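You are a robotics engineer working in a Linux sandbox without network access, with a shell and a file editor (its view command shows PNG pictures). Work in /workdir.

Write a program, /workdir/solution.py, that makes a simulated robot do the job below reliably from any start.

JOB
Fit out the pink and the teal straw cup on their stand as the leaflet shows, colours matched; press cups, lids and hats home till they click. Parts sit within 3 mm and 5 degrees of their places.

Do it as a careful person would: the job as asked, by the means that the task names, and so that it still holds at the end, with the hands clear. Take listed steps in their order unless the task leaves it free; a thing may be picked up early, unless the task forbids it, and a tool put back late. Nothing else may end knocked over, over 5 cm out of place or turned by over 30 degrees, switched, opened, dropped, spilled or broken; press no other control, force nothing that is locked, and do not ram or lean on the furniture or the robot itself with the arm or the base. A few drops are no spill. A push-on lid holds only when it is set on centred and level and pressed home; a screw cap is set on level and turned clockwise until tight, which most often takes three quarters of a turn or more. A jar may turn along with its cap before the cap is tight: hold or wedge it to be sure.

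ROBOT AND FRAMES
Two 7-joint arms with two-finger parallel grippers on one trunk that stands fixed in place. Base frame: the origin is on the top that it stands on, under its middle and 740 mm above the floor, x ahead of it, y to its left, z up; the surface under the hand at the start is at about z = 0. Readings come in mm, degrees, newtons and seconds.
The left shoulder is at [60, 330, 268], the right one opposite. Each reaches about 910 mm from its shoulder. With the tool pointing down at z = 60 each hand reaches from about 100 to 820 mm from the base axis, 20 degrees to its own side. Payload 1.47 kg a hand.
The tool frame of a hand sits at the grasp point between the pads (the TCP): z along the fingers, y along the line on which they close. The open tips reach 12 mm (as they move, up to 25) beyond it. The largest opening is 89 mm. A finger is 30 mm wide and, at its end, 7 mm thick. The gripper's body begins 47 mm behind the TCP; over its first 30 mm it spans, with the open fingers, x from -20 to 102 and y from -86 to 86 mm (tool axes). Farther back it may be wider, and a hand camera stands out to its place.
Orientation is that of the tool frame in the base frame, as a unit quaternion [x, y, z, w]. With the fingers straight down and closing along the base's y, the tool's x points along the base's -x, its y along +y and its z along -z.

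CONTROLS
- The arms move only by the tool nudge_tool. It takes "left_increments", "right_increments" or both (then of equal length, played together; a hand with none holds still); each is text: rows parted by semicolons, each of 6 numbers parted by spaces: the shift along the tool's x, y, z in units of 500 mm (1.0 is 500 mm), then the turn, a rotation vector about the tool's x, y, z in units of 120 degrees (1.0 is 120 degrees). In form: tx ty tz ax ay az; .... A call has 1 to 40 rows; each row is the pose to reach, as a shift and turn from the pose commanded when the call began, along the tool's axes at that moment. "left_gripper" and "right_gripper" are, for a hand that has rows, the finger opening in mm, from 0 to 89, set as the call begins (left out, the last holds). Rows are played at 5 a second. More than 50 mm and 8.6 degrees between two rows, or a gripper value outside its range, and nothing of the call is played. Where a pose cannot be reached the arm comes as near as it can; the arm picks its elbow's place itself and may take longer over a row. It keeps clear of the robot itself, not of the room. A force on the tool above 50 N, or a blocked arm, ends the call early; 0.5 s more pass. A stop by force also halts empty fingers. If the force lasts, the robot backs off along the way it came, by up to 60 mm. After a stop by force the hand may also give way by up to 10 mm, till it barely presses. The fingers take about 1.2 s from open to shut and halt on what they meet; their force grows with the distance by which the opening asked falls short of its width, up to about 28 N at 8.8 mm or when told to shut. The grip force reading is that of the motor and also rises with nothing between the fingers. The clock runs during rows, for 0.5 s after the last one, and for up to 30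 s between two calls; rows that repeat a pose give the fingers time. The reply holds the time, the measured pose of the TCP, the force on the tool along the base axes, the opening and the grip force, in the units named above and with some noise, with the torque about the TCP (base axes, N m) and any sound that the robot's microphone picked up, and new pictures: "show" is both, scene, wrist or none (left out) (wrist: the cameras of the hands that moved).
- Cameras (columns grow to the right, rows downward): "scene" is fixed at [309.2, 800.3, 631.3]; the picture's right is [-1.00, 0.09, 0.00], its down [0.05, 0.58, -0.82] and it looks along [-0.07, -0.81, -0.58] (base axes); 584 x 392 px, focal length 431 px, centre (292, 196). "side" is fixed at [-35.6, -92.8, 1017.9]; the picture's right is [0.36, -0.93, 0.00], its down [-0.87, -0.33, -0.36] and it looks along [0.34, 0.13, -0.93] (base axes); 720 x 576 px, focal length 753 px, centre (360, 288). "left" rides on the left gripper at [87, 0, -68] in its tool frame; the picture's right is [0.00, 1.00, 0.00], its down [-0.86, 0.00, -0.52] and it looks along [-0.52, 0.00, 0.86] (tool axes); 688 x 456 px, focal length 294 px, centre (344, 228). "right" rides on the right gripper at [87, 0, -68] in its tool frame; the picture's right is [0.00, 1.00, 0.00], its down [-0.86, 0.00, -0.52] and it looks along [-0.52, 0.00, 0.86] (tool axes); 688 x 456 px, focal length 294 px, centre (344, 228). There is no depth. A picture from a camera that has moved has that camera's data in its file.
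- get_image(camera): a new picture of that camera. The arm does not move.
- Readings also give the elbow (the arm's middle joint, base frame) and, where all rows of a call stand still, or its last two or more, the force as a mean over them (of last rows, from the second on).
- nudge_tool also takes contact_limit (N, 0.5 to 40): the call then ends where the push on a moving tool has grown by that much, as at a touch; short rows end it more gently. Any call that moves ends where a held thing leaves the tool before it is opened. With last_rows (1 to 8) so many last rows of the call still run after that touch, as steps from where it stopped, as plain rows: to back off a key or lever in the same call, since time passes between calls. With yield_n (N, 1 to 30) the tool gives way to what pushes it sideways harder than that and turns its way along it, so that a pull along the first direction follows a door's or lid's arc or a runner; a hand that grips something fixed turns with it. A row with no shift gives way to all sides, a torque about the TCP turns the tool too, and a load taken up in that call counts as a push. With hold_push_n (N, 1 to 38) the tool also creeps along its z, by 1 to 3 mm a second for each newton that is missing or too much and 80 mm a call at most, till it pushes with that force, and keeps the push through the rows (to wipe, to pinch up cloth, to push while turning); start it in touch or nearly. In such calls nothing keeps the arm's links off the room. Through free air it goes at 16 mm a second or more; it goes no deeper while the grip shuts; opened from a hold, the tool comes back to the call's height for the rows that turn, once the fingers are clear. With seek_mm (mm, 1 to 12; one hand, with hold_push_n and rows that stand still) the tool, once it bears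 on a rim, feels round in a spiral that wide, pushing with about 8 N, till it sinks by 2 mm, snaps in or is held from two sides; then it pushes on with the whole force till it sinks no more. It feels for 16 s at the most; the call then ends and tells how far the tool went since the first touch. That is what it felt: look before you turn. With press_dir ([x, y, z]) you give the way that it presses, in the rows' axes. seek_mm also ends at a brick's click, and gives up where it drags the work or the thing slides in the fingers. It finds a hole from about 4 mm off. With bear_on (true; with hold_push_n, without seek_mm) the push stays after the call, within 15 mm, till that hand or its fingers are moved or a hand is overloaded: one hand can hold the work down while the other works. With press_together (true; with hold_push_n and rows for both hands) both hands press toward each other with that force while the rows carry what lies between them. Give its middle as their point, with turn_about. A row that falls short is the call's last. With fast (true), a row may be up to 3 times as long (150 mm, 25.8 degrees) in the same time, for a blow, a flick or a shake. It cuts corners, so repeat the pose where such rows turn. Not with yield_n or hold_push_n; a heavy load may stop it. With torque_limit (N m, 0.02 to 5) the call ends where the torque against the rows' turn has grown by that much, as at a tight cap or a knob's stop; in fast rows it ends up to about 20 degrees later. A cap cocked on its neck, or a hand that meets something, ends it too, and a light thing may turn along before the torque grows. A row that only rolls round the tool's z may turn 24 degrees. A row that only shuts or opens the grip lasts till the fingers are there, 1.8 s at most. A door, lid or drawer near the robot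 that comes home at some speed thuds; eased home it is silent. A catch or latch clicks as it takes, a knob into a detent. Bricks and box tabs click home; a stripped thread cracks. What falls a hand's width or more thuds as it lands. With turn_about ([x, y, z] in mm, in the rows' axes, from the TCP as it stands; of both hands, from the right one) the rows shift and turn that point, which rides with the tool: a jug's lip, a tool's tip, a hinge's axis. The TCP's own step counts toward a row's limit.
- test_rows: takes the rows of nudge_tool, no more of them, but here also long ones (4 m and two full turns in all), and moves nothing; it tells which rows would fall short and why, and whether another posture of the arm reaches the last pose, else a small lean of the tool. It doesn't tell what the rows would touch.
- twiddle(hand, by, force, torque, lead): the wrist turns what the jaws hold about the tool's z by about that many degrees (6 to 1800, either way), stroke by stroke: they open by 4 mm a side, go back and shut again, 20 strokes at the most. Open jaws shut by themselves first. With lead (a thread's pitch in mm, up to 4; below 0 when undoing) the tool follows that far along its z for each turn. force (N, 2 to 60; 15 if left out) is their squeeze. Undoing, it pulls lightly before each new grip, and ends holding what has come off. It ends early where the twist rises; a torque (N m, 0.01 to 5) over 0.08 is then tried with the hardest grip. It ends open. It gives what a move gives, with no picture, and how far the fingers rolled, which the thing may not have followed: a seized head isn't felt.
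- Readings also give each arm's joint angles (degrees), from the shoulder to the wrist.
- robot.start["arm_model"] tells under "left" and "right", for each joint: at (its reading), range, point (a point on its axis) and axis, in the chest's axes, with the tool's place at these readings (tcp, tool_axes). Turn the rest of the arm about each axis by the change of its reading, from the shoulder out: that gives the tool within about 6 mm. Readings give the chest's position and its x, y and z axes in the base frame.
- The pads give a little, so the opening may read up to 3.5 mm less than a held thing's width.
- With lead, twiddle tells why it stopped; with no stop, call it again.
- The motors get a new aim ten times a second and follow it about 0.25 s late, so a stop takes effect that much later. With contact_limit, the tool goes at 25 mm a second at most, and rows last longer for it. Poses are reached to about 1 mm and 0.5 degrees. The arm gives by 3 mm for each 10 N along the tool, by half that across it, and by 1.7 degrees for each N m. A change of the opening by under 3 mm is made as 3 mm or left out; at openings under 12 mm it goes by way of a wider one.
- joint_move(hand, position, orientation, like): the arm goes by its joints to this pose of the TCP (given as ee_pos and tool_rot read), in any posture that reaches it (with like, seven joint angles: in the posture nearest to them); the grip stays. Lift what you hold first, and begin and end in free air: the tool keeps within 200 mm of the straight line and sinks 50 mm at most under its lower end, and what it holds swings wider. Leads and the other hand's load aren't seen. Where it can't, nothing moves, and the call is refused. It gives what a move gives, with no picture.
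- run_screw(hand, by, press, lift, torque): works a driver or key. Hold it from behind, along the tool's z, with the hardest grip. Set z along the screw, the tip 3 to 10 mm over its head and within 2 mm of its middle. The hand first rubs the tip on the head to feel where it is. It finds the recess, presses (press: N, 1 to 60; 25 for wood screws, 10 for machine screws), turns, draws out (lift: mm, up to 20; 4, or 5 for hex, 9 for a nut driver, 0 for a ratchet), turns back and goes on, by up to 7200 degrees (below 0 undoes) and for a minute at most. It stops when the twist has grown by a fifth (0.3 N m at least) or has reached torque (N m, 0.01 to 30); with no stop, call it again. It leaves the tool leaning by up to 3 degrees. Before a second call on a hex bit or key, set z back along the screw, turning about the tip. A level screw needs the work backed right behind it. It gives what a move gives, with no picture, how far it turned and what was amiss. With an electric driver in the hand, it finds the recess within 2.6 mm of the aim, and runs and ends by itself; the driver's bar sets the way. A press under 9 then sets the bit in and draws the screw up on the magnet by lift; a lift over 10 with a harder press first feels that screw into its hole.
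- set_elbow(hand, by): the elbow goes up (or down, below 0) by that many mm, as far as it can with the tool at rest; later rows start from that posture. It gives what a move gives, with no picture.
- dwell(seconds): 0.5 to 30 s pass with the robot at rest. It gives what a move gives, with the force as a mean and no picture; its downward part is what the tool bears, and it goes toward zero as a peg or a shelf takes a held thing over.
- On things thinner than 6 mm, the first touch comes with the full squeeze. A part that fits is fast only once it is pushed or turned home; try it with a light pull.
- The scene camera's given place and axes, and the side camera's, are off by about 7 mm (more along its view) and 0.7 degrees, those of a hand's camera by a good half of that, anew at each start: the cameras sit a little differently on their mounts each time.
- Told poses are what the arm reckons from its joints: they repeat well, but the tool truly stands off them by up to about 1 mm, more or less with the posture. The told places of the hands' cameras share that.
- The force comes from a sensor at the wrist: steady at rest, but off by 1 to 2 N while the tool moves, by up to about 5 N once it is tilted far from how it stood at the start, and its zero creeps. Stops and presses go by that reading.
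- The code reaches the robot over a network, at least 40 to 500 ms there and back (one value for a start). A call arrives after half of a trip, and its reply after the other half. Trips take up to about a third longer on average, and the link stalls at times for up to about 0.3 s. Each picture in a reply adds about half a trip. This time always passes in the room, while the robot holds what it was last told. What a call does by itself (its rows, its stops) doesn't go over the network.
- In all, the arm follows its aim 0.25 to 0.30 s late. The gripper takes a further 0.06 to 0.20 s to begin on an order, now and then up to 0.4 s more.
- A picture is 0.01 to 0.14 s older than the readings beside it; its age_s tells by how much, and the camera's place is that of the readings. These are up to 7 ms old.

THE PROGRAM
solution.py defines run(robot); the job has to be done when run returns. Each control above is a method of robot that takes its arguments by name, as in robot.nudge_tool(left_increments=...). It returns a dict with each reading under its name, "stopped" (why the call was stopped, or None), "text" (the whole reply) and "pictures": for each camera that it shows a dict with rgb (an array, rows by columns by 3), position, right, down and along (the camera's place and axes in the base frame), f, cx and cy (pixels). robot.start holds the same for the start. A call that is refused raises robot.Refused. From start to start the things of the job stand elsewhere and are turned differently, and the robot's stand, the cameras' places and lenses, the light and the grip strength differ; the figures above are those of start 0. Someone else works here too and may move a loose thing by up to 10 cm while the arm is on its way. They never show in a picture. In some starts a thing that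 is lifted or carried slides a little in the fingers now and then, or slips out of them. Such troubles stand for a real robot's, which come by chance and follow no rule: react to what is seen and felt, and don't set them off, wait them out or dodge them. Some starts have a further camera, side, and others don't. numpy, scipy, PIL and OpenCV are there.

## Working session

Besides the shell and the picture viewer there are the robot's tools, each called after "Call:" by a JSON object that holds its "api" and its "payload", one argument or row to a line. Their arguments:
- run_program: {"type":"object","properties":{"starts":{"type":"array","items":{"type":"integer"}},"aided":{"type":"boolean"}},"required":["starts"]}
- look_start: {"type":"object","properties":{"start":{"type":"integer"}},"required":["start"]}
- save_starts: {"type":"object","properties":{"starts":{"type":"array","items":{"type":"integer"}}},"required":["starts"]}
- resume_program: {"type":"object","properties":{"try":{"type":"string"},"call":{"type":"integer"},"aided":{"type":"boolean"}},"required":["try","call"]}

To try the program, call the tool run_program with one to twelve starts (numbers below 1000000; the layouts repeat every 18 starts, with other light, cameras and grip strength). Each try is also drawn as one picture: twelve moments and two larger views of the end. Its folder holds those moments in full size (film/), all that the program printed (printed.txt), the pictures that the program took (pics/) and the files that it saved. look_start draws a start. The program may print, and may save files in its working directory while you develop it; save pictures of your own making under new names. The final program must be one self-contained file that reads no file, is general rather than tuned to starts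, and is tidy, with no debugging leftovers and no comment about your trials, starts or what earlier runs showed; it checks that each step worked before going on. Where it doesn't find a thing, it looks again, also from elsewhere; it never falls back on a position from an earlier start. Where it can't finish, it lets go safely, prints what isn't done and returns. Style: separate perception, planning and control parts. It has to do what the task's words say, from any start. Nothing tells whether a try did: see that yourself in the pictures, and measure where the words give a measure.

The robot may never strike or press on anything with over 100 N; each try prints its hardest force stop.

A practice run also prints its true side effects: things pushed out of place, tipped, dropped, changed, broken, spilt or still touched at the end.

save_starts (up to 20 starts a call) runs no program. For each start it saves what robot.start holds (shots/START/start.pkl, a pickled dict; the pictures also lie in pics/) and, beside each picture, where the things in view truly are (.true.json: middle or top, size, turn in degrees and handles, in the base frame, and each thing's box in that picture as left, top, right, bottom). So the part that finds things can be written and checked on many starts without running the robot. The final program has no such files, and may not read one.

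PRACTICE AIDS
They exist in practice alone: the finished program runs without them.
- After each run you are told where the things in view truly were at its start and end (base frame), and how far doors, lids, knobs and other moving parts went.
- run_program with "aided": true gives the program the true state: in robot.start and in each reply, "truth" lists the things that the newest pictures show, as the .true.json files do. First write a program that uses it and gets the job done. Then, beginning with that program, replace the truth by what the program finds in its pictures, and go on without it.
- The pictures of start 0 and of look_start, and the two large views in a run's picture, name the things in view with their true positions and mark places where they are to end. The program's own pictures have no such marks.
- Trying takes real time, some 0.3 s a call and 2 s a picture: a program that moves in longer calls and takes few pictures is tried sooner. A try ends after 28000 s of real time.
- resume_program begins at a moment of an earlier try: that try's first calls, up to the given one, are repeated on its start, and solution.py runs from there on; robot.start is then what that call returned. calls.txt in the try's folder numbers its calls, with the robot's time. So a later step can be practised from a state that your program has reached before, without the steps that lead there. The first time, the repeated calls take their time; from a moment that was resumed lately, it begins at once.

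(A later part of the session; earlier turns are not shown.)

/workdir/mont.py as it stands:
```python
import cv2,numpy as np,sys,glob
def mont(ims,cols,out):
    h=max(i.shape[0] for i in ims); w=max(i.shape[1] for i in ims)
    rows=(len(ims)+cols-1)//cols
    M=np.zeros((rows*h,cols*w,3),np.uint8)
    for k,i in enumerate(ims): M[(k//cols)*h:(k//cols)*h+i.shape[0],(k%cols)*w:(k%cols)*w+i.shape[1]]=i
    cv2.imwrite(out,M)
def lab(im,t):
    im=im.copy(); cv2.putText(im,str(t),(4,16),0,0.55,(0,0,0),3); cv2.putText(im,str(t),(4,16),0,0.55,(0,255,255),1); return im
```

```bash
cd /workdir && cat src/40_perception.py
```

```text
# =====================================================================================
# Perception: pictures, and the fitting of models to their edges
# =====================================================================================

TINT = np.array([0.58, -1.0, 0.42], np.float32)   # Above 0 on pink, below on teal, 0 on wood.
TINT_SIGNS = {PINK: 1.0, TEAL: -1.0}
LENS_SPREADS = np.r_[3.0, 3.0, 6.0, np.full(3, np.radians(0.35))]
VIEW_SPREADS = np.r_[np.full(3, 0.3), np.full(3, np.radians(0.05))]


@dataclass(eq=False)
class Lens:
    """What is known of a hand camera: its true pose in its told frame, and its colour cast."""
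    error: np.ndarray = field(default_factory=lambda: np.eye(4))
    gains: np.ndarray = None


def grey_gains(rgb):
    """Gains that make the picture's pale surfaces neutral."""
    pixels = rgb[::4, ::4].reshape(-1, 3).astype(np.float32)
    pixels = pixels[(pixels.min(1) > 70) & (pixels.max(1) < 245)]
    shares = pixels / pixels.mean(1, keepdims=True)
    cast = np.ones(3, np.float32)
    for tolerance in (0.2, 0.12, 0.08):
        pale = np.abs(shares - cast).max(1) < tolerance
        cast = np.median(shares[pale], axis=0) if pale.any() else cast
    return 1 / cast


class View:
    """A picture from a hand camera, with the pose of that hand."""

    def __init__(self, picture, lens, tool, opening):
        self.told = tool @ CAMERA_MOUNT
        self.focal, self.centre = picture['f'], np.array([picture['cx'], picture['cy']]) - 0.5
        self.lens, self.tool = lens, tool
        if lens.gains is None:
            lens.gains = grey_gains(picture['rgb'])
        self.rgb = cv2.GaussianBlur(picture['rgb'] * lens.gains, (0, 0), 0.55)
        self.size = np.array(self.rgb.shape[1::-1])
        self.fingers = finger_spheres(opening)
        self.fingers[:, :3] = apply(tool, self.fingers[:, :3])

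    @property
    def camera(self):
        return self.told @ self.lens.error

    def project(self, points):
        """Pixels and depths."""
        camera = self.camera
        local = (points - camera[:3, 3]) @ camera[:3, :3]
        depth = np.maximum(local[..., 2], 1e-3)
        return self.centre + self.focal * local[..., :2] / depth[..., None], depth

    def rays(self, pixels):
        local = np.concatenate([(pixels - self.centre) / self.focal,
                                np.ones_like(pixels[..., :1])], -1)
        return unit(local @ self.camera[:3, :3].T)

    def inside(self, pixels, margin=0.0):
        return ((pixels >= margin) & (pixels <= self.size - 1 - margin)).all(-1)

    def hidden(self, points, things):
        """Which points the fingers or the things hide."""
        to_eye = self.camera[:3, 3] - points
        lengths = np.linalg.norm(to_eye, axis=1)
        to_eye = to_eye / lengths[:, None]
        offsets = self.fingers[:, :3] - points[:, None]
        along = np.einsum('nki,ni->nk', offsets, to_eye)
        aside = np.einsum('nki,nki->nk', offsets, offsets) - np.maximum(along, 0) ** 2
        hidden = (aside < (self.fingers[:, 3] + 2.0) ** 2).any(1)
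        for thing in things:
            back = inverse(thing.pose)
            starts, ways = apply(back, points), to_eye @ back[:3, :3].T
            ways[np.abs(ways) < 1e-9] = 1e-9
            walls = (np.array([thing.shape.low, thing.shape.high])[:, None] - starts) / ways
            enter = np.maximum(walls.min(0).max(1), 0.8)
            leave = np.minimum(walls.max(0).min(1), lengths)
            rays = np.flatnonzero((enter < leave) & ~hidden)
            travel = enter[rays]
            while len(rays):
                gap = thing.shape.distance(starts[rays] + ways[rays] * travel[:, None])
                hidden[rays[gap < -0.25]] = True
                travel = travel + np.maximum(gap, 0) + 1.2
                going = (gap >= -0.25) & (travel < leave[rays])
                rays, travel = rays[going], travel[going]
        return hidden


@dataclass
class Contour:
    """The edge points of a thing that a view shows, and what lies on their two sides."""
    view: View
    thing: Thing
    points: np.ndarray      # In the thing's frame.
    across: np.ndarray      # In the picture, toward the inner side.
    inner: np.ndarray
    outer: np.ndarray       # -1 where the background shows.
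    shade: np.ndarray       # 1 where the inner side is the brighter, -1 where the darker.


def contour_of(thing, view, things, spacing=3.0):
    edges, pose = thing.shape.edges, thing.pose
    eye = apply(inverse(pose), [view.camera[:3, 3]])[0]
    facing = np.einsum('nki,ni->nk', edges.normals, unit(eye - edges.point))
    rises = edges.normals @ pose[2, :3]
    first = np.where((facing > 0).all(1), rises.argmax(1), facing.argmax(1))
    rows = np.arange(len(first))
    inner, outer = edges.materials[rows, first], edges.materials[rows, 1 - first]
    convex = np.sum(edges.normals[:, 0] * edges.inward[:, 1], axis=1) < 1e-6
    silhouette = (facing.max(1) > 0) & (facing.min(1) <= 0) & convex
    crease = (facing.min(1) > 0.1) & ((inner != outer) | (np.ptp(rises, axis=1) > 0.55))
    pixels, depth = view.project(apply(pose, edges.point))
    chosen = np.flatnonzero((silhouette | crease) & view.inside(pixels, 5) & (depth > 20))
    ahead = view.project(apply(pose, edges.point[chosen] + 0.1 * edges.tangent[chosen]))[0]
    ahead -= pixels[chosen]
    across = unit(ahead[:, ::-1] * [1, -1])
    toward = np.where(silhouette[chosen, None], -edges.normals[chosen].sum(1),
                      edges.inward[chosen, first[chosen]])
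    beside = view.project(apply(pose, edges.point[chosen] + 0.1 * unit(toward)))[0] - pixels[chosen]
    across *= np.sign(np.sum(across * beside, axis=1))[:, None]
    drawn_out = np.linalg.norm(ahead, axis=1) * depth[chosen] / view.focal > 0.025
    chosen, across = chosen[drawn_out], across[drawn_out]
    cells = np.c_[np.floor(pixels[chosen] / spacing), np.round(across)]
    sparse = np.unique(cells, axis=0, return_index=True)[1]
    chosen, across = chosen[sparse], across[sparse]
    seen = ~view.hidden(apply(pose, edges.point[chosen]), things)
    chosen, across = chosen[seen], across[seen]
    inner, outer = (np.where(side == PAINT, thing.colour or WHITE, side) for side in (inner, outer))
    shade = np.where(crease | (rises[rows, first] > 0.5), 1.0, -1.0)
    return Contour(view, thing, edges.point[chosen], across, inner[chosen],
                   np.where(silhouette, -1, outer)[chosen], shade[chosen])


def tint_sign(materials, colour):
    signs = np.select([materials == PINK, materials == TEAL], [1.0, -1.0], 0.0)
    return np.where(materials == GLITTER, TINT_SIGNS.get(colour, 0.0), signs)[:, None]


def edge_strengths(contour, colours):
    """How well each place on the search lines looks like the edge that the model has there."""
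    slopes = colours[:, 4:] - colours[:, :-4]
    slopes = (slopes[:, 1:-1] + colours[:, 4:-2] - colours[:, 2:-4]) / 1.6
    outside, inside = colours[:, :-6], colours[:, 6:]
    scale = colours.mean((1, 2))[:, None] + 25
    tint_slope, light_slope = slopes @ TINT / scale, slopes.mean(-1) / scale
    any_slope = np.linalg.norm(slopes, axis=-1) / scale / np.sqrt(3)
    inner_sign = tint_sign(contour.inner, contour.thing.colour)
    outer_sign = tint_sign(contour.outer, contour.thing.colour)
    tinted_inside, tinted_outside = (np.clip(inner_sign * (side @ TINT) / (side.mean(-1) + 15) / 0.3,
                                             0, 1) for side in (inside, outside))
    colour_edge = np.sign(inner_sign - outer_sign) * tint_slope
    shading = contour.shade[:, None] * light_slope * tinted_inside * tinted_outside ** 2
    inner, outer = contour.inner[:, None], contour.outer[:, None]
    whiteness = (inside.min(-1) / (inside.max(-1) + 1)) ** 2
    return np.select(
        [(inner_sign != 0) & (inner == outer), (inner == GLITTER) & (outer < 0),
         (inner_sign != 0) & (outer < 0), inner_sign != outer_sign,
         (inner == WHITE) & (contour.shade[:, None] > 0), inner == WHITE, inner == BLACK],
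        [1.2 * shading, np.maximum(colour_edge, 0) + 0.4 * any_slope,
         np.maximum(colour_edge * tinted_inside, 1.2 * shading), colour_edge,
         np.where(light_slope > 0, any_slope, 0) * whiteness, 0.6 * any_slope * whiteness,
         -light_slope * (outer < 0) * (inside.max(-1) < 75)],
        0.7 * any_slope)


def find_edges(contour, reach):
    """Where the picture has each edge, within reach pixels of the model's, and how clearly."""
    view = contour.view
    pixels = view.project(apply(contour.thing.pose, contour.points))[0]
    steps = np.arange(-np.ceil(2 * reach) - 4, np.ceil(2 * reach) + 5) / 2
    lines = pixels[:, None] + steps[:, None] * contour.across[:, None]
    along = contour.across[:, None, ::-1] * [1, -1]
    colours = np.mean([cv2.remap(view.rgb, (lines + side * along).astype(np.float32), None,
                                 cv2.INTER_LINEAR, borderMode=cv2.BORDER_REPLICATE)
                       for side in (-1.2, 0, 1.2)], axis=0)
    strengths = edge_strengths(contour, colours)
    before, here, after = strengths[:, :-2], strengths[:, 1:-1], strengths[:, 2:]
    steps = steps[4:-4]
    peaks = np.where((here >= before) & (here > after), np.clip(here, 0, None), 0)
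    rows = np.arange(len(pixels))
    best = (np.sqrt(peaks) * np.exp(-0.7 * (steps / reach) ** 2)).argmax(1)
    before, here, after = before[rows, best], here[rows, best], after[rows, best]
    offsets = steps[best] + 0.25 * (before - after) / np.minimum(before - 2 * here + after, -1e-6)
    clearness = np.clip((peaks[rows, best] - 0.025) / 0.12, 0, 1)
    return pixels + np.where(clearness > 0, offsets, 0)[:, None] * contour.across, clearness


@dataclass
class Belief:
    """Where a thing is expected, and how firmly: the inverse covariance of its twist."""
    thing: Thing
    pose: np.ndarray
    firmness: np.ndarray
    views: list = None      # The only views to look for it in, if not in all.


def belief(thing, across=10.0, up=10.0, tilt=10.0, yaw=10.0, axes=np.eye(3), pivot=(0, 0, 0),
           spin=0.0):
    """A belief in a thing's present pose, with spreads in mm and degrees along the given axes.
    It turns about the pivot, a point of its own, and by spin about its own z besides."""
    spreads = np.r_[np.broadcast_to(across, 2), up, np.radians(np.r_[np.broadcast_to(tilt, 2), yaw])]
    modes = np.c_[np.kron(np.eye(2), axes) * spreads, np.r_[0, 0, 0, thing.pose[:3, 2] * np.radians(spin)]]
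    modes[:3] += np.cross(thing.pose[:3, :3] @ pivot, modes[3:].T).T
    return Belief(thing, thing.pose, np.linalg.inv(modes @ modes.T))


@dataclass
class Fit:
    """The share of a thing's expected edges that were found, their count and its covariance."""
    support: float
    count: int
    covariance: np.ndarray


EDGE_NOISE = 0.7


def edge_rates(contour, found):
    """The distances from the model's edges to those found, and their rates of change
    with a twist of the thing and with a twist of the lens."""
    view, pose = contour.view, contour.thing.pose
    points = apply(pose, contour.points)
    pixels, depth = view.project(points)
    slant = np.sum(contour.across * (pixels - view.centre), axis=1)
    local = np.c_[view.focal * contour.across, -slant] / depth[:, None]
    pull = local @ view.camera[:3, :3].T
    return (np.sum((found - pixels) * contour.across, axis=1),
            np.c_[pull, np.cross(points - pose[:3, 3], pull)],
            -np.c_[local, np.cross(apply(inverse(view.camera), points), local)])


def fit(beliefs, views, others=(), reaches=(6, 4, 2.5, 1.5, 1.5), lenses=()):
    """Moves the things, and the given lenses, till the models' edges lie on the pictures'.
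    Each view may shift a little, since the arms know their poses only so well."""
    things = [each.thing for each in beliefs]
    scene = things + [other for other in others if other not in things]
    copies = {view: copy(view) for each in beliefs for view in each.views or views}
    items = [*things, *lenses, *copies.values()]
    slots = {item: np.arange(6 * k, 6 * k + 6) for k, item in enumerate(items)}
    for reach in reaches:
        contours = [contour_of(each.thing, copies[view], scene)
                    for each in beliefs for view in each.views or views]
        matches = [(each, *find_edges(each, reach)) for each in contours if len(each.points)]
        for width in (0.8 * reach, 0.5 * reach, 0.4 * reach):
            matrix, vector = np.zeros((6 * len(slots),) * 2), np.zeros(6 * len(slots))
            priors = [(each.thing, each.firmness, twist_between(each.thing.pose, each.pose))
                      for each in beliefs]
            priors += [(lens, np.diag(LENS_SPREADS ** -2), twist_between(lens.error, np.eye(4)))
                       for lens in lenses]
            priors += [(shifted, np.diag(VIEW_SPREADS ** -2),
                        twist_between(np.eye(4), inverse(shifted.told) @ view.told))
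                       for view, shifted in copies.items()]
            for item, firmness, pull in priors:
                matrix[np.ix_(slots[item], slots[item])] += firmness
                vector[slots[item]] += firmness @ pull
            tallies = {thing: np.zeros(2) for thing in things}
            for contour, found, clearness in matches:
                misses, rates, view_rates = edge_rates(contour, found)
                owners = [item for item in (contour.thing, contour.view, contour.view.lens)
                          if item in slots]
                index = np.concatenate([slots[item] for item in owners])
                rates = np.hstack([rates, view_rates, view_rates])[:, :len(index)]
                weights = clearness / (1 + (misses / width) ** 2) ** 2 / EDGE_NOISE ** 2
                matrix[np.ix_(index, index)] += rates.T @ (rates * weights[:, None])
                vector[index] += rates.T @ (misses * weights)
                tallies[contour.thing] += clearness @ np.exp(-(misses / 1.1) ** 2), len(misses)
            step = np.linalg.solve(matrix, vector)
            for thing in things:
                thing.pose = twisted(thing.pose, step[slots[thing]])
            for lens in lenses:
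                lens.error = lens.error @ twisted(np.eye(4), step[slots[lens]])
            for shifted in copies.values():
                shifted.told = shifted.told @ twisted(np.eye(4), step[slots[shifted]])
    covariance = np.linalg.inv(matrix)
    return [Fit(tallies[thing][0] / max(tallies[thing][1], 1), int(tallies[thing][1]),
                covariance[np.ix_(slots[thing], slots[thing])]) for thing in things]
```

```bash
cd /workdir && cat src/45_search.py; cat tdet.py dv.py
```

```text
# =====================================================================================
# Perception: finding things
# =====================================================================================

LEAST_SUPPORT = 0.28


def ramp(values, zero, one):
    return np.clip((values - zero) / (one - zero), 0, 1)


def material_maps(view):
    """For each material, how surely each pixel shows it."""
    rgb = view.rgb
    light, pale = rgb.mean(2), rgb.min(2)
    tint = rgb @ TINT / (light + 15)
    neutral = ramp((rgb.max(2) - pale) / (light + 15), 0.32, 0.18)
    ground = cv2.morphologyEx(pale, cv2.MORPH_OPEN, np.ones((19, 19), np.uint8))
    return {PINK: ramp(tint, 0.12, 0.28), TEAL: ramp(tint, -0.1, -0.24),
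            WHITE: neutral * ramp((pale - ground) / (ground + 20), 0.12, 0.3),
            WOOD: ramp((rgb[..., 0] - rgb[..., 2]) / (light + 15), 0.25, 0.42)
            * ramp(np.abs(tint), 0.2, 0.1),
            STEEL: neutral * ramp(light / np.median(light), 0.75, 0.55)}


def covered(view, solids, grow=2):
    """The pixels that these solids, each given with its pose, cover."""
    mask = np.zeros(view.size[::-1], np.uint8)
    for solid, pose in solids:
        pixels, depth = view.project(apply(pose, solid.skin))
        for band in range(len(pixels) - 1):
            corners = pixels[band:band + 2][depth[band:band + 2] > 20]
            if len(corners) > 2:
                cv2.fillConvexPoly(mask, cv2.convexHull(np.round(corners).astype(np.int32)), 1)
    return cv2.dilate(mask, np.ones((2 * grow + 1,) * 2, np.uint8)) > 0


def finger_mask(view):
    mask = np.zeros(view.size[::-1], np.uint8)
    pixels, depth = view.project(view.fingers[:, :3])
    radii = (view.fingers[:, 3] + 2.5) * view.focal / depth
    for pixel, radius in zip(pixels[depth > 20], radii[depth > 20]):
        cv2.circle(mask, np.round(pixel).astype(int), int(radius * 1.15), 1, -1)
    return mask > 0


class Hull:
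    """For cells of the room over the table, how well the views agree on a material there.
    What the known things cover in a picture counts neither for nor against."""

    CELL = np.array([2.5, 2.5, 4.0])

    def __init__(self, views, known, low=(110, -640), high=(640, 680)):
        self.views, self.known = views, known
        self.low = np.array([*low, 2.0])
        self.counts = np.ceil((np.array([*high, 176.0]) - self.low) / self.CELL).astype(int)
        self.maps = [material_maps(view) for view in views]
        self.volumes = {}

    def volume(self, materials):
        """Indexed by z, y and x."""
        if materials not in self.volumes:
            sums = np.zeros((*self.counts[::-1], 2), np.float32)
            solids = [(solid, thing.pose) for thing in self.known for solid in thing.shape.solids
                      if not (thing.name == 'board' or thing.name == 'stand'
                              and solid.materials[0] == WHITE and materials != (WHITE,))]
            for view, maps in zip(self.views, self.maps):
                clear = ~(finger_mask(view) | covered(view, solids))
                layers = np.dstack([np.max([maps[each] for each in materials], 0) * clear, clear])
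                for level, sheet in enumerate(sums):
                    sheet += self.laid_out(view, layers.astype(np.float32), level)
            share = sums[..., 0] / (sums[..., 1] + 1e-3)
            self.volumes[materials] = share ** 2 * ramp(sums[..., 1], -0.6, min(len(self.views), 2.5))
        return self.volumes[materials]

    def laid_out(self, view, image, level):
        camera = view.camera
        plane = np.array([X * self.CELL[0], Y * self.CELL[1],
                          self.low + Z * level * self.CELL[2] - camera[:3, 3]]).T
        lens = np.array([[view.focal, 0, view.centre[0]], [0, view.focal, view.centre[1]], Z])
        mapping = lens @ camera[:3, :3].T @ plane
        sheet = cv2.warpPerspective(image, mapping, self.counts[:2],
                                    flags=cv2.INTER_LINEAR | cv2.WARP_INVERSE_MAP)
        depth = mapping[2, 0] * np.arange(self.counts[0]) + mapping[2, 2]
        return sheet * (depth + mapping[2, 1] * np.arange(self.counts[1])[:, None] > 40)[..., None]

    def match(self, template, pose, stride):
        """The best places for a template that stands at this pose over the origin: scores, poses."""
        steps = np.array([1, self.counts[0], self.counts[0] * self.counts[1]])
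        cells = [np.round((apply(pose, points) - Z * self.low[2]) / self.CELL).astype(int)
                 for _, _, points in template]
        for part in cells:
            part[:, 2] = np.clip(part[:, 2], 0, self.counts[2] - 1)
        volume = self.volume(template[0][0])
        places = []
        for x, y, z in cells[0][:3]:
            rows, columns = np.nonzero(volume[z] > 0.1)
            places.append((columns - x) // stride * stride + (rows - y) // stride * stride * steps[1])
        places = np.unique(np.concatenate(places))
        scores = sum(weight * self.volume(materials).take(places[:, None] + part @ steps,
                                                          mode='clip').mean(1)
                     for (materials, weight, _), part in zip(template, cells))
        found = []
        spots = np.c_[places % steps[1], places // steps[1], 0 * places] * self.CELL + self.low * [1, 1, 0]
        while len(found) < 3 and len(places) and scores.max() > 0.08:
            best = scores.argmax()
            found.append((scores[best], moved(pose, spots[best])))
            scores[np.linalg.norm(spots - spots[best], axis=1) < 15] = 0
        return found


@lru_cache(maxsize=None)
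def template_of(kind, tilt, colour):
    """Sets of points in and beside a thing at rest: (materials, weight, points) for each."""
    shape, lean = kind.shape, turn(X, tilt)
    random = np.random.default_rng(0)
    near = shape.edges.point[random.integers(len(shape.edges.point), size=15000)]
    points = np.vstack([random.uniform(shape.low - 8, shape.high + 8, (15000, 3)),
                        near + random.normal(0, 3, near.shape)])
    points = points[np.sort(np.unique(np.floor(points / 1.5), axis=0, return_index=True)[1])]
    points = random.permutation(points)
    distances = shape.distance(points)
    inside, beside = points[distances < -0.3], points[(distances > 3) & (distances < 7)]
    shadow = cKDTree(apply(lean, points[distances < 0])[:, :2])
    standing = apply(lean, beside)
    beside = beside[(shadow.query(standing[:, :2])[0] > 3.5)
                    & (standing[:, 2] > np.median(apply(lean, inside)[:, 2]) - 3)][:60]
    made = shape.edges.materials[cKDTree(shape.edges.point).query(inside)[1], 0]
    if kind.name == 'stand':
        within = points[(distances > 3) & (np.hypot(np.abs(points[:, 0]) - SEAT_OFFSETS[TEAL], points[:, 1]) < 26)
                        & (np.abs(points[:, 2] - 21) < 4)]
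        return ([((each,), 0.5, inside[made == each][:40]) for each in (PINK, TEAL)]
                + [((PINK, TEAL), -1.0, within[:40])])
    if kind.name == 'board':
        rim = inside[(np.abs(inside[:, :2]).max(1) > 108) & (inside[:, 2] < BOARD_TOP)]
        outside = random.uniform(-140, 140, (600, 3)) * [1, 1, 0] + Z * BOARD_TOP
        return [((WOOD,), 1.0, rim[:70]),
                ((WOOD,), -1.0, outside[np.abs(outside).max(1) > 128][:70])]
    if kind.name == 'charm':
        return [((WHITE,), 1.0, inside[:60]), ((WHITE,), -0.7, beside)]
    if kind.name == 'cup' and tilt == 0:
        mouth = points[(np.hypot(*points.T[:2]) < 22) & (np.abs(points[:, 2] - 112) < 4)]
        around = points[(np.abs(np.hypot(*points.T[:2]) - 30) < 2) & (points[:, 2] > 108)]
        return [((colour,), 0.4, mouth[:30] * [0.5, 0.5, 1] - Z * random.uniform(25, 70, (30, 1))),
                ((STEEL, WHITE), 1.0, mouth[:50]), ((STEEL, WHITE), -0.7, around[:50])]
    if kind.name == 'cup':
        return [((colour,), 1.0, inside[inside[:, 2] < 95][:80] * [0.85, 0.85, 1]),
                ((colour,), -0.7, beside), ((colour,), -0.3, inside[inside[:, 2] > 100][:20])]
    if kind.name == 'hat':
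        return [((colour,), 0.6, inside[(made == PAINT) & (inside[:, 2] > 8)][:40]),
                ((colour, WHITE, STEEL), 0.5, inside[:50]), ((WHITE,), 0.6, inside[made == WHITE][:40]),
                ((colour, WHITE), -1.0, beside)]
    return [((colour,), 1.0, inside[:70]), ((colour,), -1.0, beside)]


def rest_poses(kind, tilt, height):
    """The poses over the origin at which a thing rests with this tilt."""
    lean = turn(X, tilt)
    points = apply(lean, kind.shape.edges.point)
    middle = (points.min(0) + points.max(0)) / 2
    period = 360 if tilt % 180 else kind.period
    step = np.clip(np.degrees(5.0 / np.abs(points - middle)[:, :2].max()), 3, 20)
    count = max(1, int(np.ceil(period / step)))
    return (turn(Z, np.arange(count) * period / count)
            @ shift(-middle[0], -middle[1], height - points[:, 2].min()) @ lean)


def views_of(point, views, count):
    """The nearest views that show a point."""
    showing = [view for view in views if view.inside(view.project(point[None])[0], 10)[0]]
    return sorted(showing, key=lambda view: np.linalg.norm(view.camera[:3, 3] - point))[:count]


def likely_poses(kind, colour, hull, tilt, height, count):
    """The poses at one kind of rest that agree best with the hull, unlike one another."""
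    template = template_of(kind, tilt, colour)
    stride = 2 if kind.name in ('board', 'cup') else 1
    matches = sorted((match for pose in rest_poses(kind, tilt, height)
                      for match in hull.match(template, pose, stride)), key=lambda match: -match[0])
    chosen, middle = [], [kind.shape.middle]
    for score, pose in matches:
        alike = sum(np.linalg.norm(apply(other, middle) - apply(pose, middle)) < 15
                    and degrees_between(other[:3, 2], pose[:3, 2]) < 30 for other in chosen)
        if alike < (3 if kind.name == 'charm' else 1) and score > 0.5 * matches[0][0]:
            chosen.append(pose)
        if len(chosen) == count:
            break
    return chosen


def candidates(kind, colour, hull):
    """Things of a kind whose edges the pictures bear out: a list of (merit, thing)."""
    offers = []
    for tilt, height in kind.rests:
        for pose in likely_poses(kind, colour, hull, tilt, height, 9 if kind.name == 'charm' else 3):
            thing = Thing(kind.name, kind.shape, pose, colour)
            views = views_of(thing.middle, hull.views, 5)
            if not views:
                continue
            lean = 1 if (kind.name, tilt) == ('straw', 0) else 5
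            found = fit([belief(thing, 4, 2, lean, 10, pivot=kind.shape.middle)], views, hull.known, (5, 3.5, 2.5, 1.5))[0]
            if found.support > LEAST_SUPPORT and found.count > 25:
                upside_down = 0.85 if tilt == 180 else 1.0
                offers.append((upside_down * found.support * (found.count / len(views)) ** 0.3, thing))
    return offers


def recognise(wanted, hull):
    """Finds things, given as (name, colour), that might be taken for one another."""
    offers = [(merit, want, thing) for want in set(wanted)
              for merit, thing in candidates(KINDS[want[0]], want[1], hull)]
    found, wanted = [], list(wanted)
    for _, want, thing in sorted(offers, key=lambda offer: -offer[0]):
        if want in wanted and not any(
                overlap(thing, other) for other in found + hull.known):
            found.append(thing)
            wanted.remove(want)
    return found


def overlap(first, second):
    """Whether two things run too far into each other for both to be where they seem."""
    depths = second.distance(apply(first.pose, first.shape.surface(4.0)))
    same_place = np.linalg.norm(first.middle - second.middle) < 14
    return np.mean(depths < -3) > 0.15 or same_place or (
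        second.name not in ('board', 'stand') and np.mean(depths < 1.5) > 0.3)


def find_leaflet(views):
    """The leaflet is the leaning sheet whose outline has the pale side within."""
    pale = [np.where(finger_mask(view), np.nan, np.log(view.rgb.min(2) + 10)) for view in views]

    def brighter_within(poses, points, inward):
        steps = []
        for view, image in zip(views, pale):
            outside, inside = (cv2.remap(image, view.project(apply(poses, points + side * inward))[0]
                                         .astype(np.float32), None, cv2.INTER_LINEAR,
                                         borderValue=np.nan) for side in (-4.0, 3.0))
            paper = inside > np.nanmedian(image) - 0.1
            steps.append(np.clip(inside - outside, -0.1, 0.2 * paper))
        return (np.nansum(steps, 0) / (np.isfinite(steps).sum(0) + 0.5)).sum(1)

    foot = np.linspace((0, -205, 0), (0, 205, 0), 24)
    sides = [np.linspace((10, y, 0), (290, y, 0), 16) for y in (-210, 210)]
    poses = np.array([shift(x, y) @ lean for lean in turn(Z, np.arange(-24, 25)) @ turn(Y, -LEAFLET_LEAN)
                      for x in range(390, 620, 3) for y in range(-300, 301, 100)])
    poses = poses[np.argsort(-brighter_within(poses, foot, X))[:60]]
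    poses = np.vstack([poses @ shift(y=aside) for aside in range(-90, 91, 4)])
    scores = (brighter_within(poses, foot, X) + brighter_within(poses, sides[0], Y)
              + brighter_within(poses, sides[1], -Y))
    leaflet = Thing('leaflet', LEAFLET, poses[scores.argmax()])
    return leaflet if scores.max() > 2.5 else None


def calibrate_on_fingers(view):
    """Finds where a hand's camera sits from how it sees that hand's open fingers."""
    own = copy(view)
    own.fingers = view.fingers[:0]
    tips = Thing('fingers', OPEN_FINGER_TIPS, view.tool)
    contour = contour_of(tips, own, [tips])
    offsets = np.array(list(product(np.arange(-12, 12.1, 1.2), np.arange(-12, 12.1, 1.2),
                                    range(-15, 22, 3))))
    points = apply(view.tool, contour.points) - (offsets @ view.camera[:3, :3].T)[:, None]
    pixels = view.project(points)[0].astype(np.float32)
    light = np.minimum(cv2.GaussianBlur(view.rgb.max(2), (0, 0), 1.5), 100)
    outside, inside = (cv2.remap(light, pixels + side * contour.across.astype(np.float32), None,
                                 cv2.INTER_LINEAR, borderMode=cv2.BORDER_REPLICATE)
                       for side in (-3, 3))
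    view.lens.error = view.lens.error @ shift(*offsets[(outside - inside).mean(1).argmax()])
    held_fast = replace(belief(tips, 0.05, 0.1, 0.05, 0.05), views=[own])
    fit([held_fast], [], (), (5, 4, 3, 2, 2), [view.lens])
    return held_fast


def calibrate(things, views, finger_beliefs):
    """Fits the things and the lenses together. Stand and boards lie flat on the table."""
    beliefs = [belief(thing, 3, 1.5, 1 if thing.name == 'straw' else 4, 5) for thing in things]
    for each, thing in zip(beliefs, things):
        each.views = views_of(thing.middle, views, 8)
        if thing.name in ('stand', 'board'):
            each.pose = shift(*thing.pose[:2, 3]) @ turn(Z, heading(thing.pose))
            each.firmness = belief(thing, 5, 0.4, 0.05, 3).firmness
    fit(beliefs + finger_beliefs, views, (), (7, 5, 3.5, 2.5, 1.5, 1.5),
        list(dict.fromkeys(view.lens for view in views)))


def seat_board(board, things):
    """Gives a board the model of its side, turned so that its straw and charm are on their holders."""
    def misfit(option):
        holders = apply(option.pose, [solid.centre for solid in option.shape.solids[2:]])
        return sum(min([60.0] + [np.linalg.norm((thing.middle - holder)[:2])
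                                 for thing in things if thing.name == name])
                   for name, holder in zip(('straw', 'charm'), holders)) + abs(heading(option.pose)) / 20

    options = [Thing('board', shape, board.pose @ quarter, colour)
               for colour, shape in BOARDS.items() for quarter in turn(Z, np.arange(4) * 90)]
    return min(options, key=misfit)


SEARCH_ROUNDS = [('board',), ('cup', 'handles', 'boot', 'lid'), ('straw', 'hat', 'charm')]


def find_parts(wanted, views, known, **bounds):
    """Looks for the wanted (name, colour) pairs, the large things first."""
    found = []
    for names in SEARCH_ROUNDS:
        in_round = [want for want in wanted if want[0] in names]
        if in_round:
            found += recognise(in_round, Hull(views, known + found, **bounds))
    return found


def find_stand(views, known):
    """Each view is tried alone, since the lenses are not yet known well enough to pair them."""
    offers = [offer for view in views
              for offer in candidates(KINDS['stand'], None, Hull([view], known))]
    return max(offers, key=lambda offer: offer[0])[1] if offers else None
from dv import *
import sys
ALL=[('board',None)]*2+[(k,c) for k in('cup','handles','boot','lid','straw','hat') for c in(PINK,TEAL)]+[('charm',None)]*2
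def report(found,T):
    o=[]
    for t in T:
        x=from_truth(t)
        if x is None: continue
        c=[f for f in found if f.name==x.name and f.colour==x.colour]
        if not c: o.append(f'MISSING {t["name"]}'); continue
        f=min(c,key=lambda f:np.linalg.norm(f.middle-x.middle)); d=np.linalg.norm(f.middle-x.middle); dt=degrees_between(f.pose[:3,2],Z)-t['tilt']
        if d>2.5 or abs(dt)>5: o.append(f'{t["name"]} {d:.1f}mm {dt:.0f}deg')
    return o
if __name__=='__main__':
  for n in sys.argv[1:]:
    st,V,T,L=load(f'runs/{n}/log.pkl'); V=start_views(st,L)+[v for v in V if v.camera[2,3]>350][:8]
    FB=[calibrate_on_fingers(v) for v in V[:2]]
    t0=time.time(); known=[find_leaflet(V)]; S=find_stand(V[3:4],known); calibrate([S],V,FB); known.append(S)
    found=find_parts(ALL,V,known); found=[seat_board(f,found) if f.name=='board' else f for f in found]
    r0=report(found+[S],T); calibrate([S]+found,V,FB)
    print(n,round(time.time()-t0),r0,report(found+[S],T),[(f.colour,round(heading(f.pose))) for f in found[:2]],[tw(np.eye(4),l.error) for l in L.values()])
"""dev helpers"""
import pickle,cv2,numpy as np,time
import sol as M
from sol import *
from mont import *
KN={'boot':'BOOT','cup':'CUP','ring':'HANDLES','lid':'LID','straw':'STRAW','charm':'CHARM','hat':'HAT','stand':'STAND'}
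def load(path):
    st,log=pickle.load(open(path,'rb')); L={'left':Lens(),'right':Lens()}; V=[];T=[]
    for l in log:
        p=l[2]; C=pose_of(Rotation.from_matrix(np.array([p['right'],p['down'],p['along']]).T).as_matrix(),p['position'])
        tool=l[4] if len(l)>4 else C@inverse(CAMERA_MOUNT)
        v=View(p,L[l[0]],tool,l[1]); v.raw=p['rgb']; v.side=l[0]; V.append(v)
        for t in l[3] or []:
            if not any(o['name']==t['name'] and np.linalg.norm(np.subtract(o['centre'],t['centre']))<30 for o in T): T.append(t)
    return st,V,T,L
def from_truth(t):
    k=t['name'].split()[-1]
    if k not in KN: return None
    sh=getattr(M,KN[k]); col=PINK if 'pink' in t['name'] else TEAL if 'teal' in t['name'] else None
    P=shift(*t['centre'])@turn(Z,t['yaw'])@turn(Y,t['tilt'])@shift(*-sh.middle)
    return Thing({'ring':'handles'}.get(k,k),sh,P,col)
def overlay(view,things,scene=None,box=None,zoom=4,edges=True,reach=2):
    im=cv2.cvtColor(view.raw if hasattr(view,'raw') else np.clip(view.rgb,0,255).astype(np.uint8),cv2.COLOR_RGB2BGR)
    if box is None: box=(0,0,im.shape[1],im.shape[0])
    x0,y0,x1,y1=[int(round(b)) for b in box]
    A=np.array([[zoom,0,-x0*zoom+(zoom-1)/2],[0,zoom,-y0*zoom+(zoom-1)/2]],float)
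    out=cv2.warpAffine(im,A,(int((x1-x0)*zoom),int((y1-y0)*zoom)),flags=cv2.INTER_CUBIC)
    for t in things:
        c=contour_of(t,view,scene or things)
        if not len(c.points): continue
        px=view.project(apply(t.pose,c.points))[0]; f,cl=find_edges(c,reach)
        for p,q,w in zip(px,f,cl):
            P=A@np.r_[p,1]; Q=A@np.r_[q,1]
            if edges and w>0.2: cv2.line(out,tuple((P*16).astype(int)),tuple((Q*16).astype(int)),(0,0,255),1,cv2.LINE_AA,4)
            cv2.circle(out,tuple((P*16).astype(int)),int(16*(0.9 if zoom>=2 else 0.5)),(0,255,255) if w>0.2 else (255,80,0),-1,cv2.LINE_AA,4)
    return out
def crop(view,t,scene,size=340,pad=1.15,**k):
    px=view.project(apply(t.pose,t.shape.edges.point))[0]; c=(px.min(0)+px.max(0))/2; r=max(int(np.ptp(px,axis=0).max()/2*pad),12)
    c=np.round(c); return overlay(view,[t],scene,(c[0]-r,c[1]-r,c[0]+r,c[1]+r),size/(2*r),**k)
def tw(a,b): return (twist_between(a,b)*[1,1,1,57.3,57.3,57.3]).round(2)
np.set_printoptions(suppress=True,linewidth=160)

def start_views(st,L):
    return [View(st['pictures'][h],L[h],pose_of(Rotation.from_quat(st[h+'_tool_rot']).as_matrix(),st[h+'_ee_pos']),88.8) for h in ('left','right')]
```

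```bash
cd /workdir; cat dev_collect.py dev_close.py fake.py tr.py; ls runs
```

```text
def camera_tool(eye, target, right):
    along = unit(np.subtract(target, eye)); right = unit(right - along * (right @ along))
    return pose_of(np.array([right, np.cross(along, right), along]).T, eye) @ inverse(CAMERA_MOUNT)

import pickle
def run(robot):
    arms = {s: Arm(robot, s) for s in ('left', 'right')}
    world = World([Thing('zone', Shape(block((100,700),(-600,600),(0,190),WOOD),spacing=100), np.eye(4)),
                   Thing('leaf', Shape(block((-10,300),(-450,450),(0,10),WOOD),spacing=100), shift(430,0,0)@turn(Y,-62))])
    r = arms['right']; world.right_wall = min(-485, (r.spheres()[:,1]-r.spheres()[:,3]).min()-5)
    plan = {'left': Planner(world, arms['left'], arms['right']), 'right': Planner(world, arms['right'], arms['left'])}
    log = []
    def go(s, tools, extra=0):
        q, c = plan[s].postures(np.array(tools)); c = c + extra + np.where(plan[s].hand_gaps(np.array(tools), arms[s].opening) < 15, np.inf, 0); k = c.argmin(); q = q[k:k+1]; print(s, tools[k][:3,3].round(), np.degrees(q[0]).round(), c[k])
        if not np.isfinite(c[k]): raise NoWay('view')
        path = plan[s].route(q[0]); arms[s].swing(path); print(len(path), np.degrees(arms[s].posture-q[0]).round(1), arms[s].reply['time'])
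    def shot(s):
        arms[s].wait(); o = robot.get_image(camera=s); log.append((s, arms[s].width, o['pictures'][s], o.get('truth')))
    sign = {'left': 1, 'right': -1}
    def view(s, x, y):
        rolls=np.arange(-60,61,15); go(s, [camera_tool((x, sign[s]*y, 380), (x*0.6+0.4*330, sign[s]*y, 0), turn(Z,a)[:3,1]) for a in rolls], abs(rolls)/50); shot(s)
    view('left', 380, 330); 
    view('right', 290, 20); view('right', 400, 140); view('right', 280, 220); view('right', 380, 300)
    view('left', 280, 430); view('left', 290, 220); view('left', 400, 100)
    if log[-1][3] is not None:
        T = [t for l in log for t in l[3]]; st = [t for t in T if 'stand' in t['name']][0]; c = np.array(st['centre'])
        world.things[0] = Thing('zone', Shape(block((100,700),(-600,600),(0,70),WOOD),spacing=100), np.eye(4))
        for t in log[-1][3] + log[4][3]:
            if t['name'].split()[-1] in ('cup', 'straw'):
                world.things.append(Thing('t', Shape(cylinder(35, 0, t['foot_top_z'][1], WOOD), spacing=100), shift(*t['centre'][:2], 0)))
        for s in ('left', 'right'):
            for k, (az, el) in enumerate(((0, 62), (90, 65), (180, 80), (-90, 65), (0, 90))):
                opts = [(a, e, d) for a in (az, az+15, az-15, az+30, az-30) for e in (el, el+10) for d in (200, 230, 260)]
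                tools = []
                for a, e, d in opts:
                    R = turn(Z, a)[:3, :3]; al = R @ [np.cos(np.radians(e)), 0, -np.sin(np.radians(e))]
                    tools.append(camera_tool(c - al*d, c, R[:, 1]))
                try: go(s, tools, np.array([abs(a-az)/30 + (d-200)/30 for a, e, d in opts]))
                except NoWay: continue
                if k in (3, 4): arms[s].set_fingers((55, 12)[k-3]); arms[s].wait(1.0)
                shot(s)
            if s == 'left': view('left', 380, 330)
    pickle.dump((robot.start, log), open('log.pkl', 'wb'))

def camera_tool(eye, target, right):
    along = unit(np.subtract(target, eye)); right = unit(right - along * (right @ along))
    return pose_of(np.array([right, np.cross(along, right), along]).T, eye) @ inverse(CAMERA_MOUNT)

import pickle
def run(robot):
    arms = {s: Arm(robot, s) for s in ('left', 'right')}
    world = World([Thing('zone', Shape(block((100,700),(-600,600),(0,190),WOOD),spacing=100), np.eye(4)),
                   Thing('leaf', Shape(block((-10,300),(-450,450),(0,10),WOOD),spacing=100), shift(430,0,0)@turn(Y,-62))])
    r = arms['right']; world.right_wall = min(-485, (r.spheres()[:,1]-r.spheres()[:,3]).min()-5)
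    plan = {'left': Planner(world, arms['left'], arms['right']), 'right': Planner(world, arms['right'], arms['left'])}
    log = []
    def go(s, tools, extra=0):
        q, c = plan[s].postures(np.array(tools)); c = c + extra + np.where(plan[s].hand_gaps(np.array(tools), arms[s].opening) < 15, np.inf, 0); k = c.argmin(); q = q[k:k+1]
        if not np.isfinite(c[k]): raise NoWay('view')
        path = plan[s].route(q[0]); arms[s].swing(path)
    def shot(s):
        arms[s].wait(); o = robot.get_image(camera=s); log.append((s, arms[s].width, o['pictures'][s], o.get('truth'), arms[s].pose))
    sign = {'left': 1, 'right': -1}
    def view(s, x, y):
        rolls=np.arange(-60,61,15); go(s, [camera_tool((x, sign[s]*y, 380), (x*0.6+0.4*330, sign[s]*y, 0), turn(Z,a)[:3,1]) for a in rolls], abs(rolls)/50); shot(s)
    view('left', 380, 330); 
    view('right', 290, 20); view('right', 380, 300)
    view('left', 290, 220); 
    T = {(t['name'], t['centre'][1] > 0): t for l in log for t in l[3]}.values()
    world.things[0] = Thing('zone', Shape(block((100,700),(-600,600),(0,26),WOOD),spacing=100), np.eye(4))
    for t in T:
        k = t['name'].split()[-1]
        if k in ('cup', 'straw', 'ring', 'boot'):
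            world.things.append(Thing('t', Shape(cylinder({'straw': 14, 'ring': 60, 'boot': 32, 'cup': 30 if t['tilt'] < 10 else 64}[k], 0, t['foot_top_z'][1], WOOD), spacing=100), shift(*t['centre'][:2], 0)))
    for s, colour in (('left', 'teal'), ('right', 'pink')):
        for t in T:
            kind = t['name'].split()[-1]
            if not (kind == 'stand' or (kind == 'charm' and t['centre'][1] * sign[s] > 0) or (colour in t['name'] and kind in ('cup', 'ring', 'boot', 'lid', 'hat'))): continue
            c = np.array(t['centre'])
            for az, el in ((0, 40), (100 * sign[s], 40), (-80 * sign[s], 45), (0, 90)):
                if kind in ('boot', 'lid', 'charm') and az == 100 * sign[s]: continue
                opts = [(a, e, d, r) for a in az + np.array([0, 20, -20, 40, -40]) for e in (el, el+12, el+25) for d in (140, 170, 210) for r in (0, 40, -40)]
                tools = []
                for a, e, d, r in opts:
                    R = turn(Z, a)[:3, :3]; al = R @ [np.cos(np.radians(e)), 0, -np.sin(np.radians(e))]
                    tools.append(camera_tool(c - al*(d + 40 * (kind in ('stand', 'cup'))), c, turn(al, r)[:3, :3] @ R[:, 1]))
                tools = np.array(tools); ok = plan[s].hand_gaps(tools, arms[s].opening) > 15
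                if not ok.any(): continue
                try: go(s, tools[ok], np.array([abs(a-az)/60 + (d-140)/30 + (e-el)/12 + abs(r)/60 for a, e, d, r in opts])[ok])
                except NoWay: continue
                shot(s)
        if s == 'left': view('left', 380, 330)
    pickle.dump((robot.start, log), open('log.pkl', 'wb'))
import pickle,numpy as np,sys,time
from scipy.spatial.transform import Rotation as Rot
class Fake:
    """kinematic stand-in"""
    class Refused(Exception): pass
    def __init__(s,i,M):
        s.M=M; s.start=pickle.load(open(f'shots/{i}/start.pkl','rb')); s.ch={h:M.Chain(s.start['arm_model'][h],s.start['chest position'],h) for h in('left','right')}
        s.q={h:s.ch[h].rest.copy() for h in s.ch}; s.w={h:88.7 for h in s.ch}; s.n=0
    def reply(s):
        s.n+=1; o={'text':'','stopped':None,'time':s.n}
        for h in s.ch:
            T=s.ch[h].tool(s.q[h])[0]; o[h+'_ee_pos']=T[:3,3]; o[h+'_tool_rot']=Rot.from_matrix(T[:3,:3]).as_quat(); o[h+'_joint angles']=np.degrees(s.q[h]); o[h+'_contact_force']=[0,0,0]; o[h+'_gripper_width']=s.w[h]
        return o
    def joint_move(s,hand,position,orientation,like): s.q[hand]=np.radians(like); return s.reply()
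    def dwell(s,seconds): return s.reply()
    def get_image(s,camera): return {'pictures':s.start['pictures']}
    def nudge_tool(s,**k):
        for h in s.ch:
            if h+'_increments' in k:
                T=s.ch[h].tool(s.q[h])[0]
                for row in k[h+'_increments'].split(';'):
                    r=np.array(row.split(),float); G=T@s.M.pose_of(Rot.from_rotvec(r[3:]*120,degrees=True).as_matrix(),r[:3]*500)
                    s.q[h]=s.ch[h].solve(s.q[h][None],G[None],10)[0][0]
                s.w[h]=k.get(h+'_gripper',s.w[h])
        return s.reply()
if __name__=='__main__':
    import solution as M
    for i in sys.argv[1:]:
        t=time.time(); M.run(Fake(int(i),M)); print('==',i,time.time()-t)
import json,glob,sys
def truth(i):
    out=[]
    for f in sorted(glob.glob(f'shots/{i}/pics/*.true.json')):
        for t in json.load(open(f))['things']:
            if not any(o['name']==t['name'] and o['centre']==t['centre'] for o in out): out.append(t)
    return sorted(out,key=lambda t:(t['name'].split()[-1],t['name']))
if __name__=='__main__':
    T={i:truth(i) for i in range(18)}
    for key in ['stand','leaflet','boot','cup','ring','lid','straw','charm','hat']:
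        print('==',key)
        for i in range(18):
            print(i,' | '.join(f"{t['name'][:4]} {[int(x) for x in t['centre']]} y{int(t['yaw'])} t{t['tilt']}" for t in T[i] if t['name'].split()[-1]==key), set(tuple(t['size']) for t in T[i] if t['name'].split()[-1]==key) if i in(0,1,2) else '')
002_start4
003_start1
004_start1
005_start1
006_start1
007_start20
007_start22
007_start33
008_start10
008_start3
```

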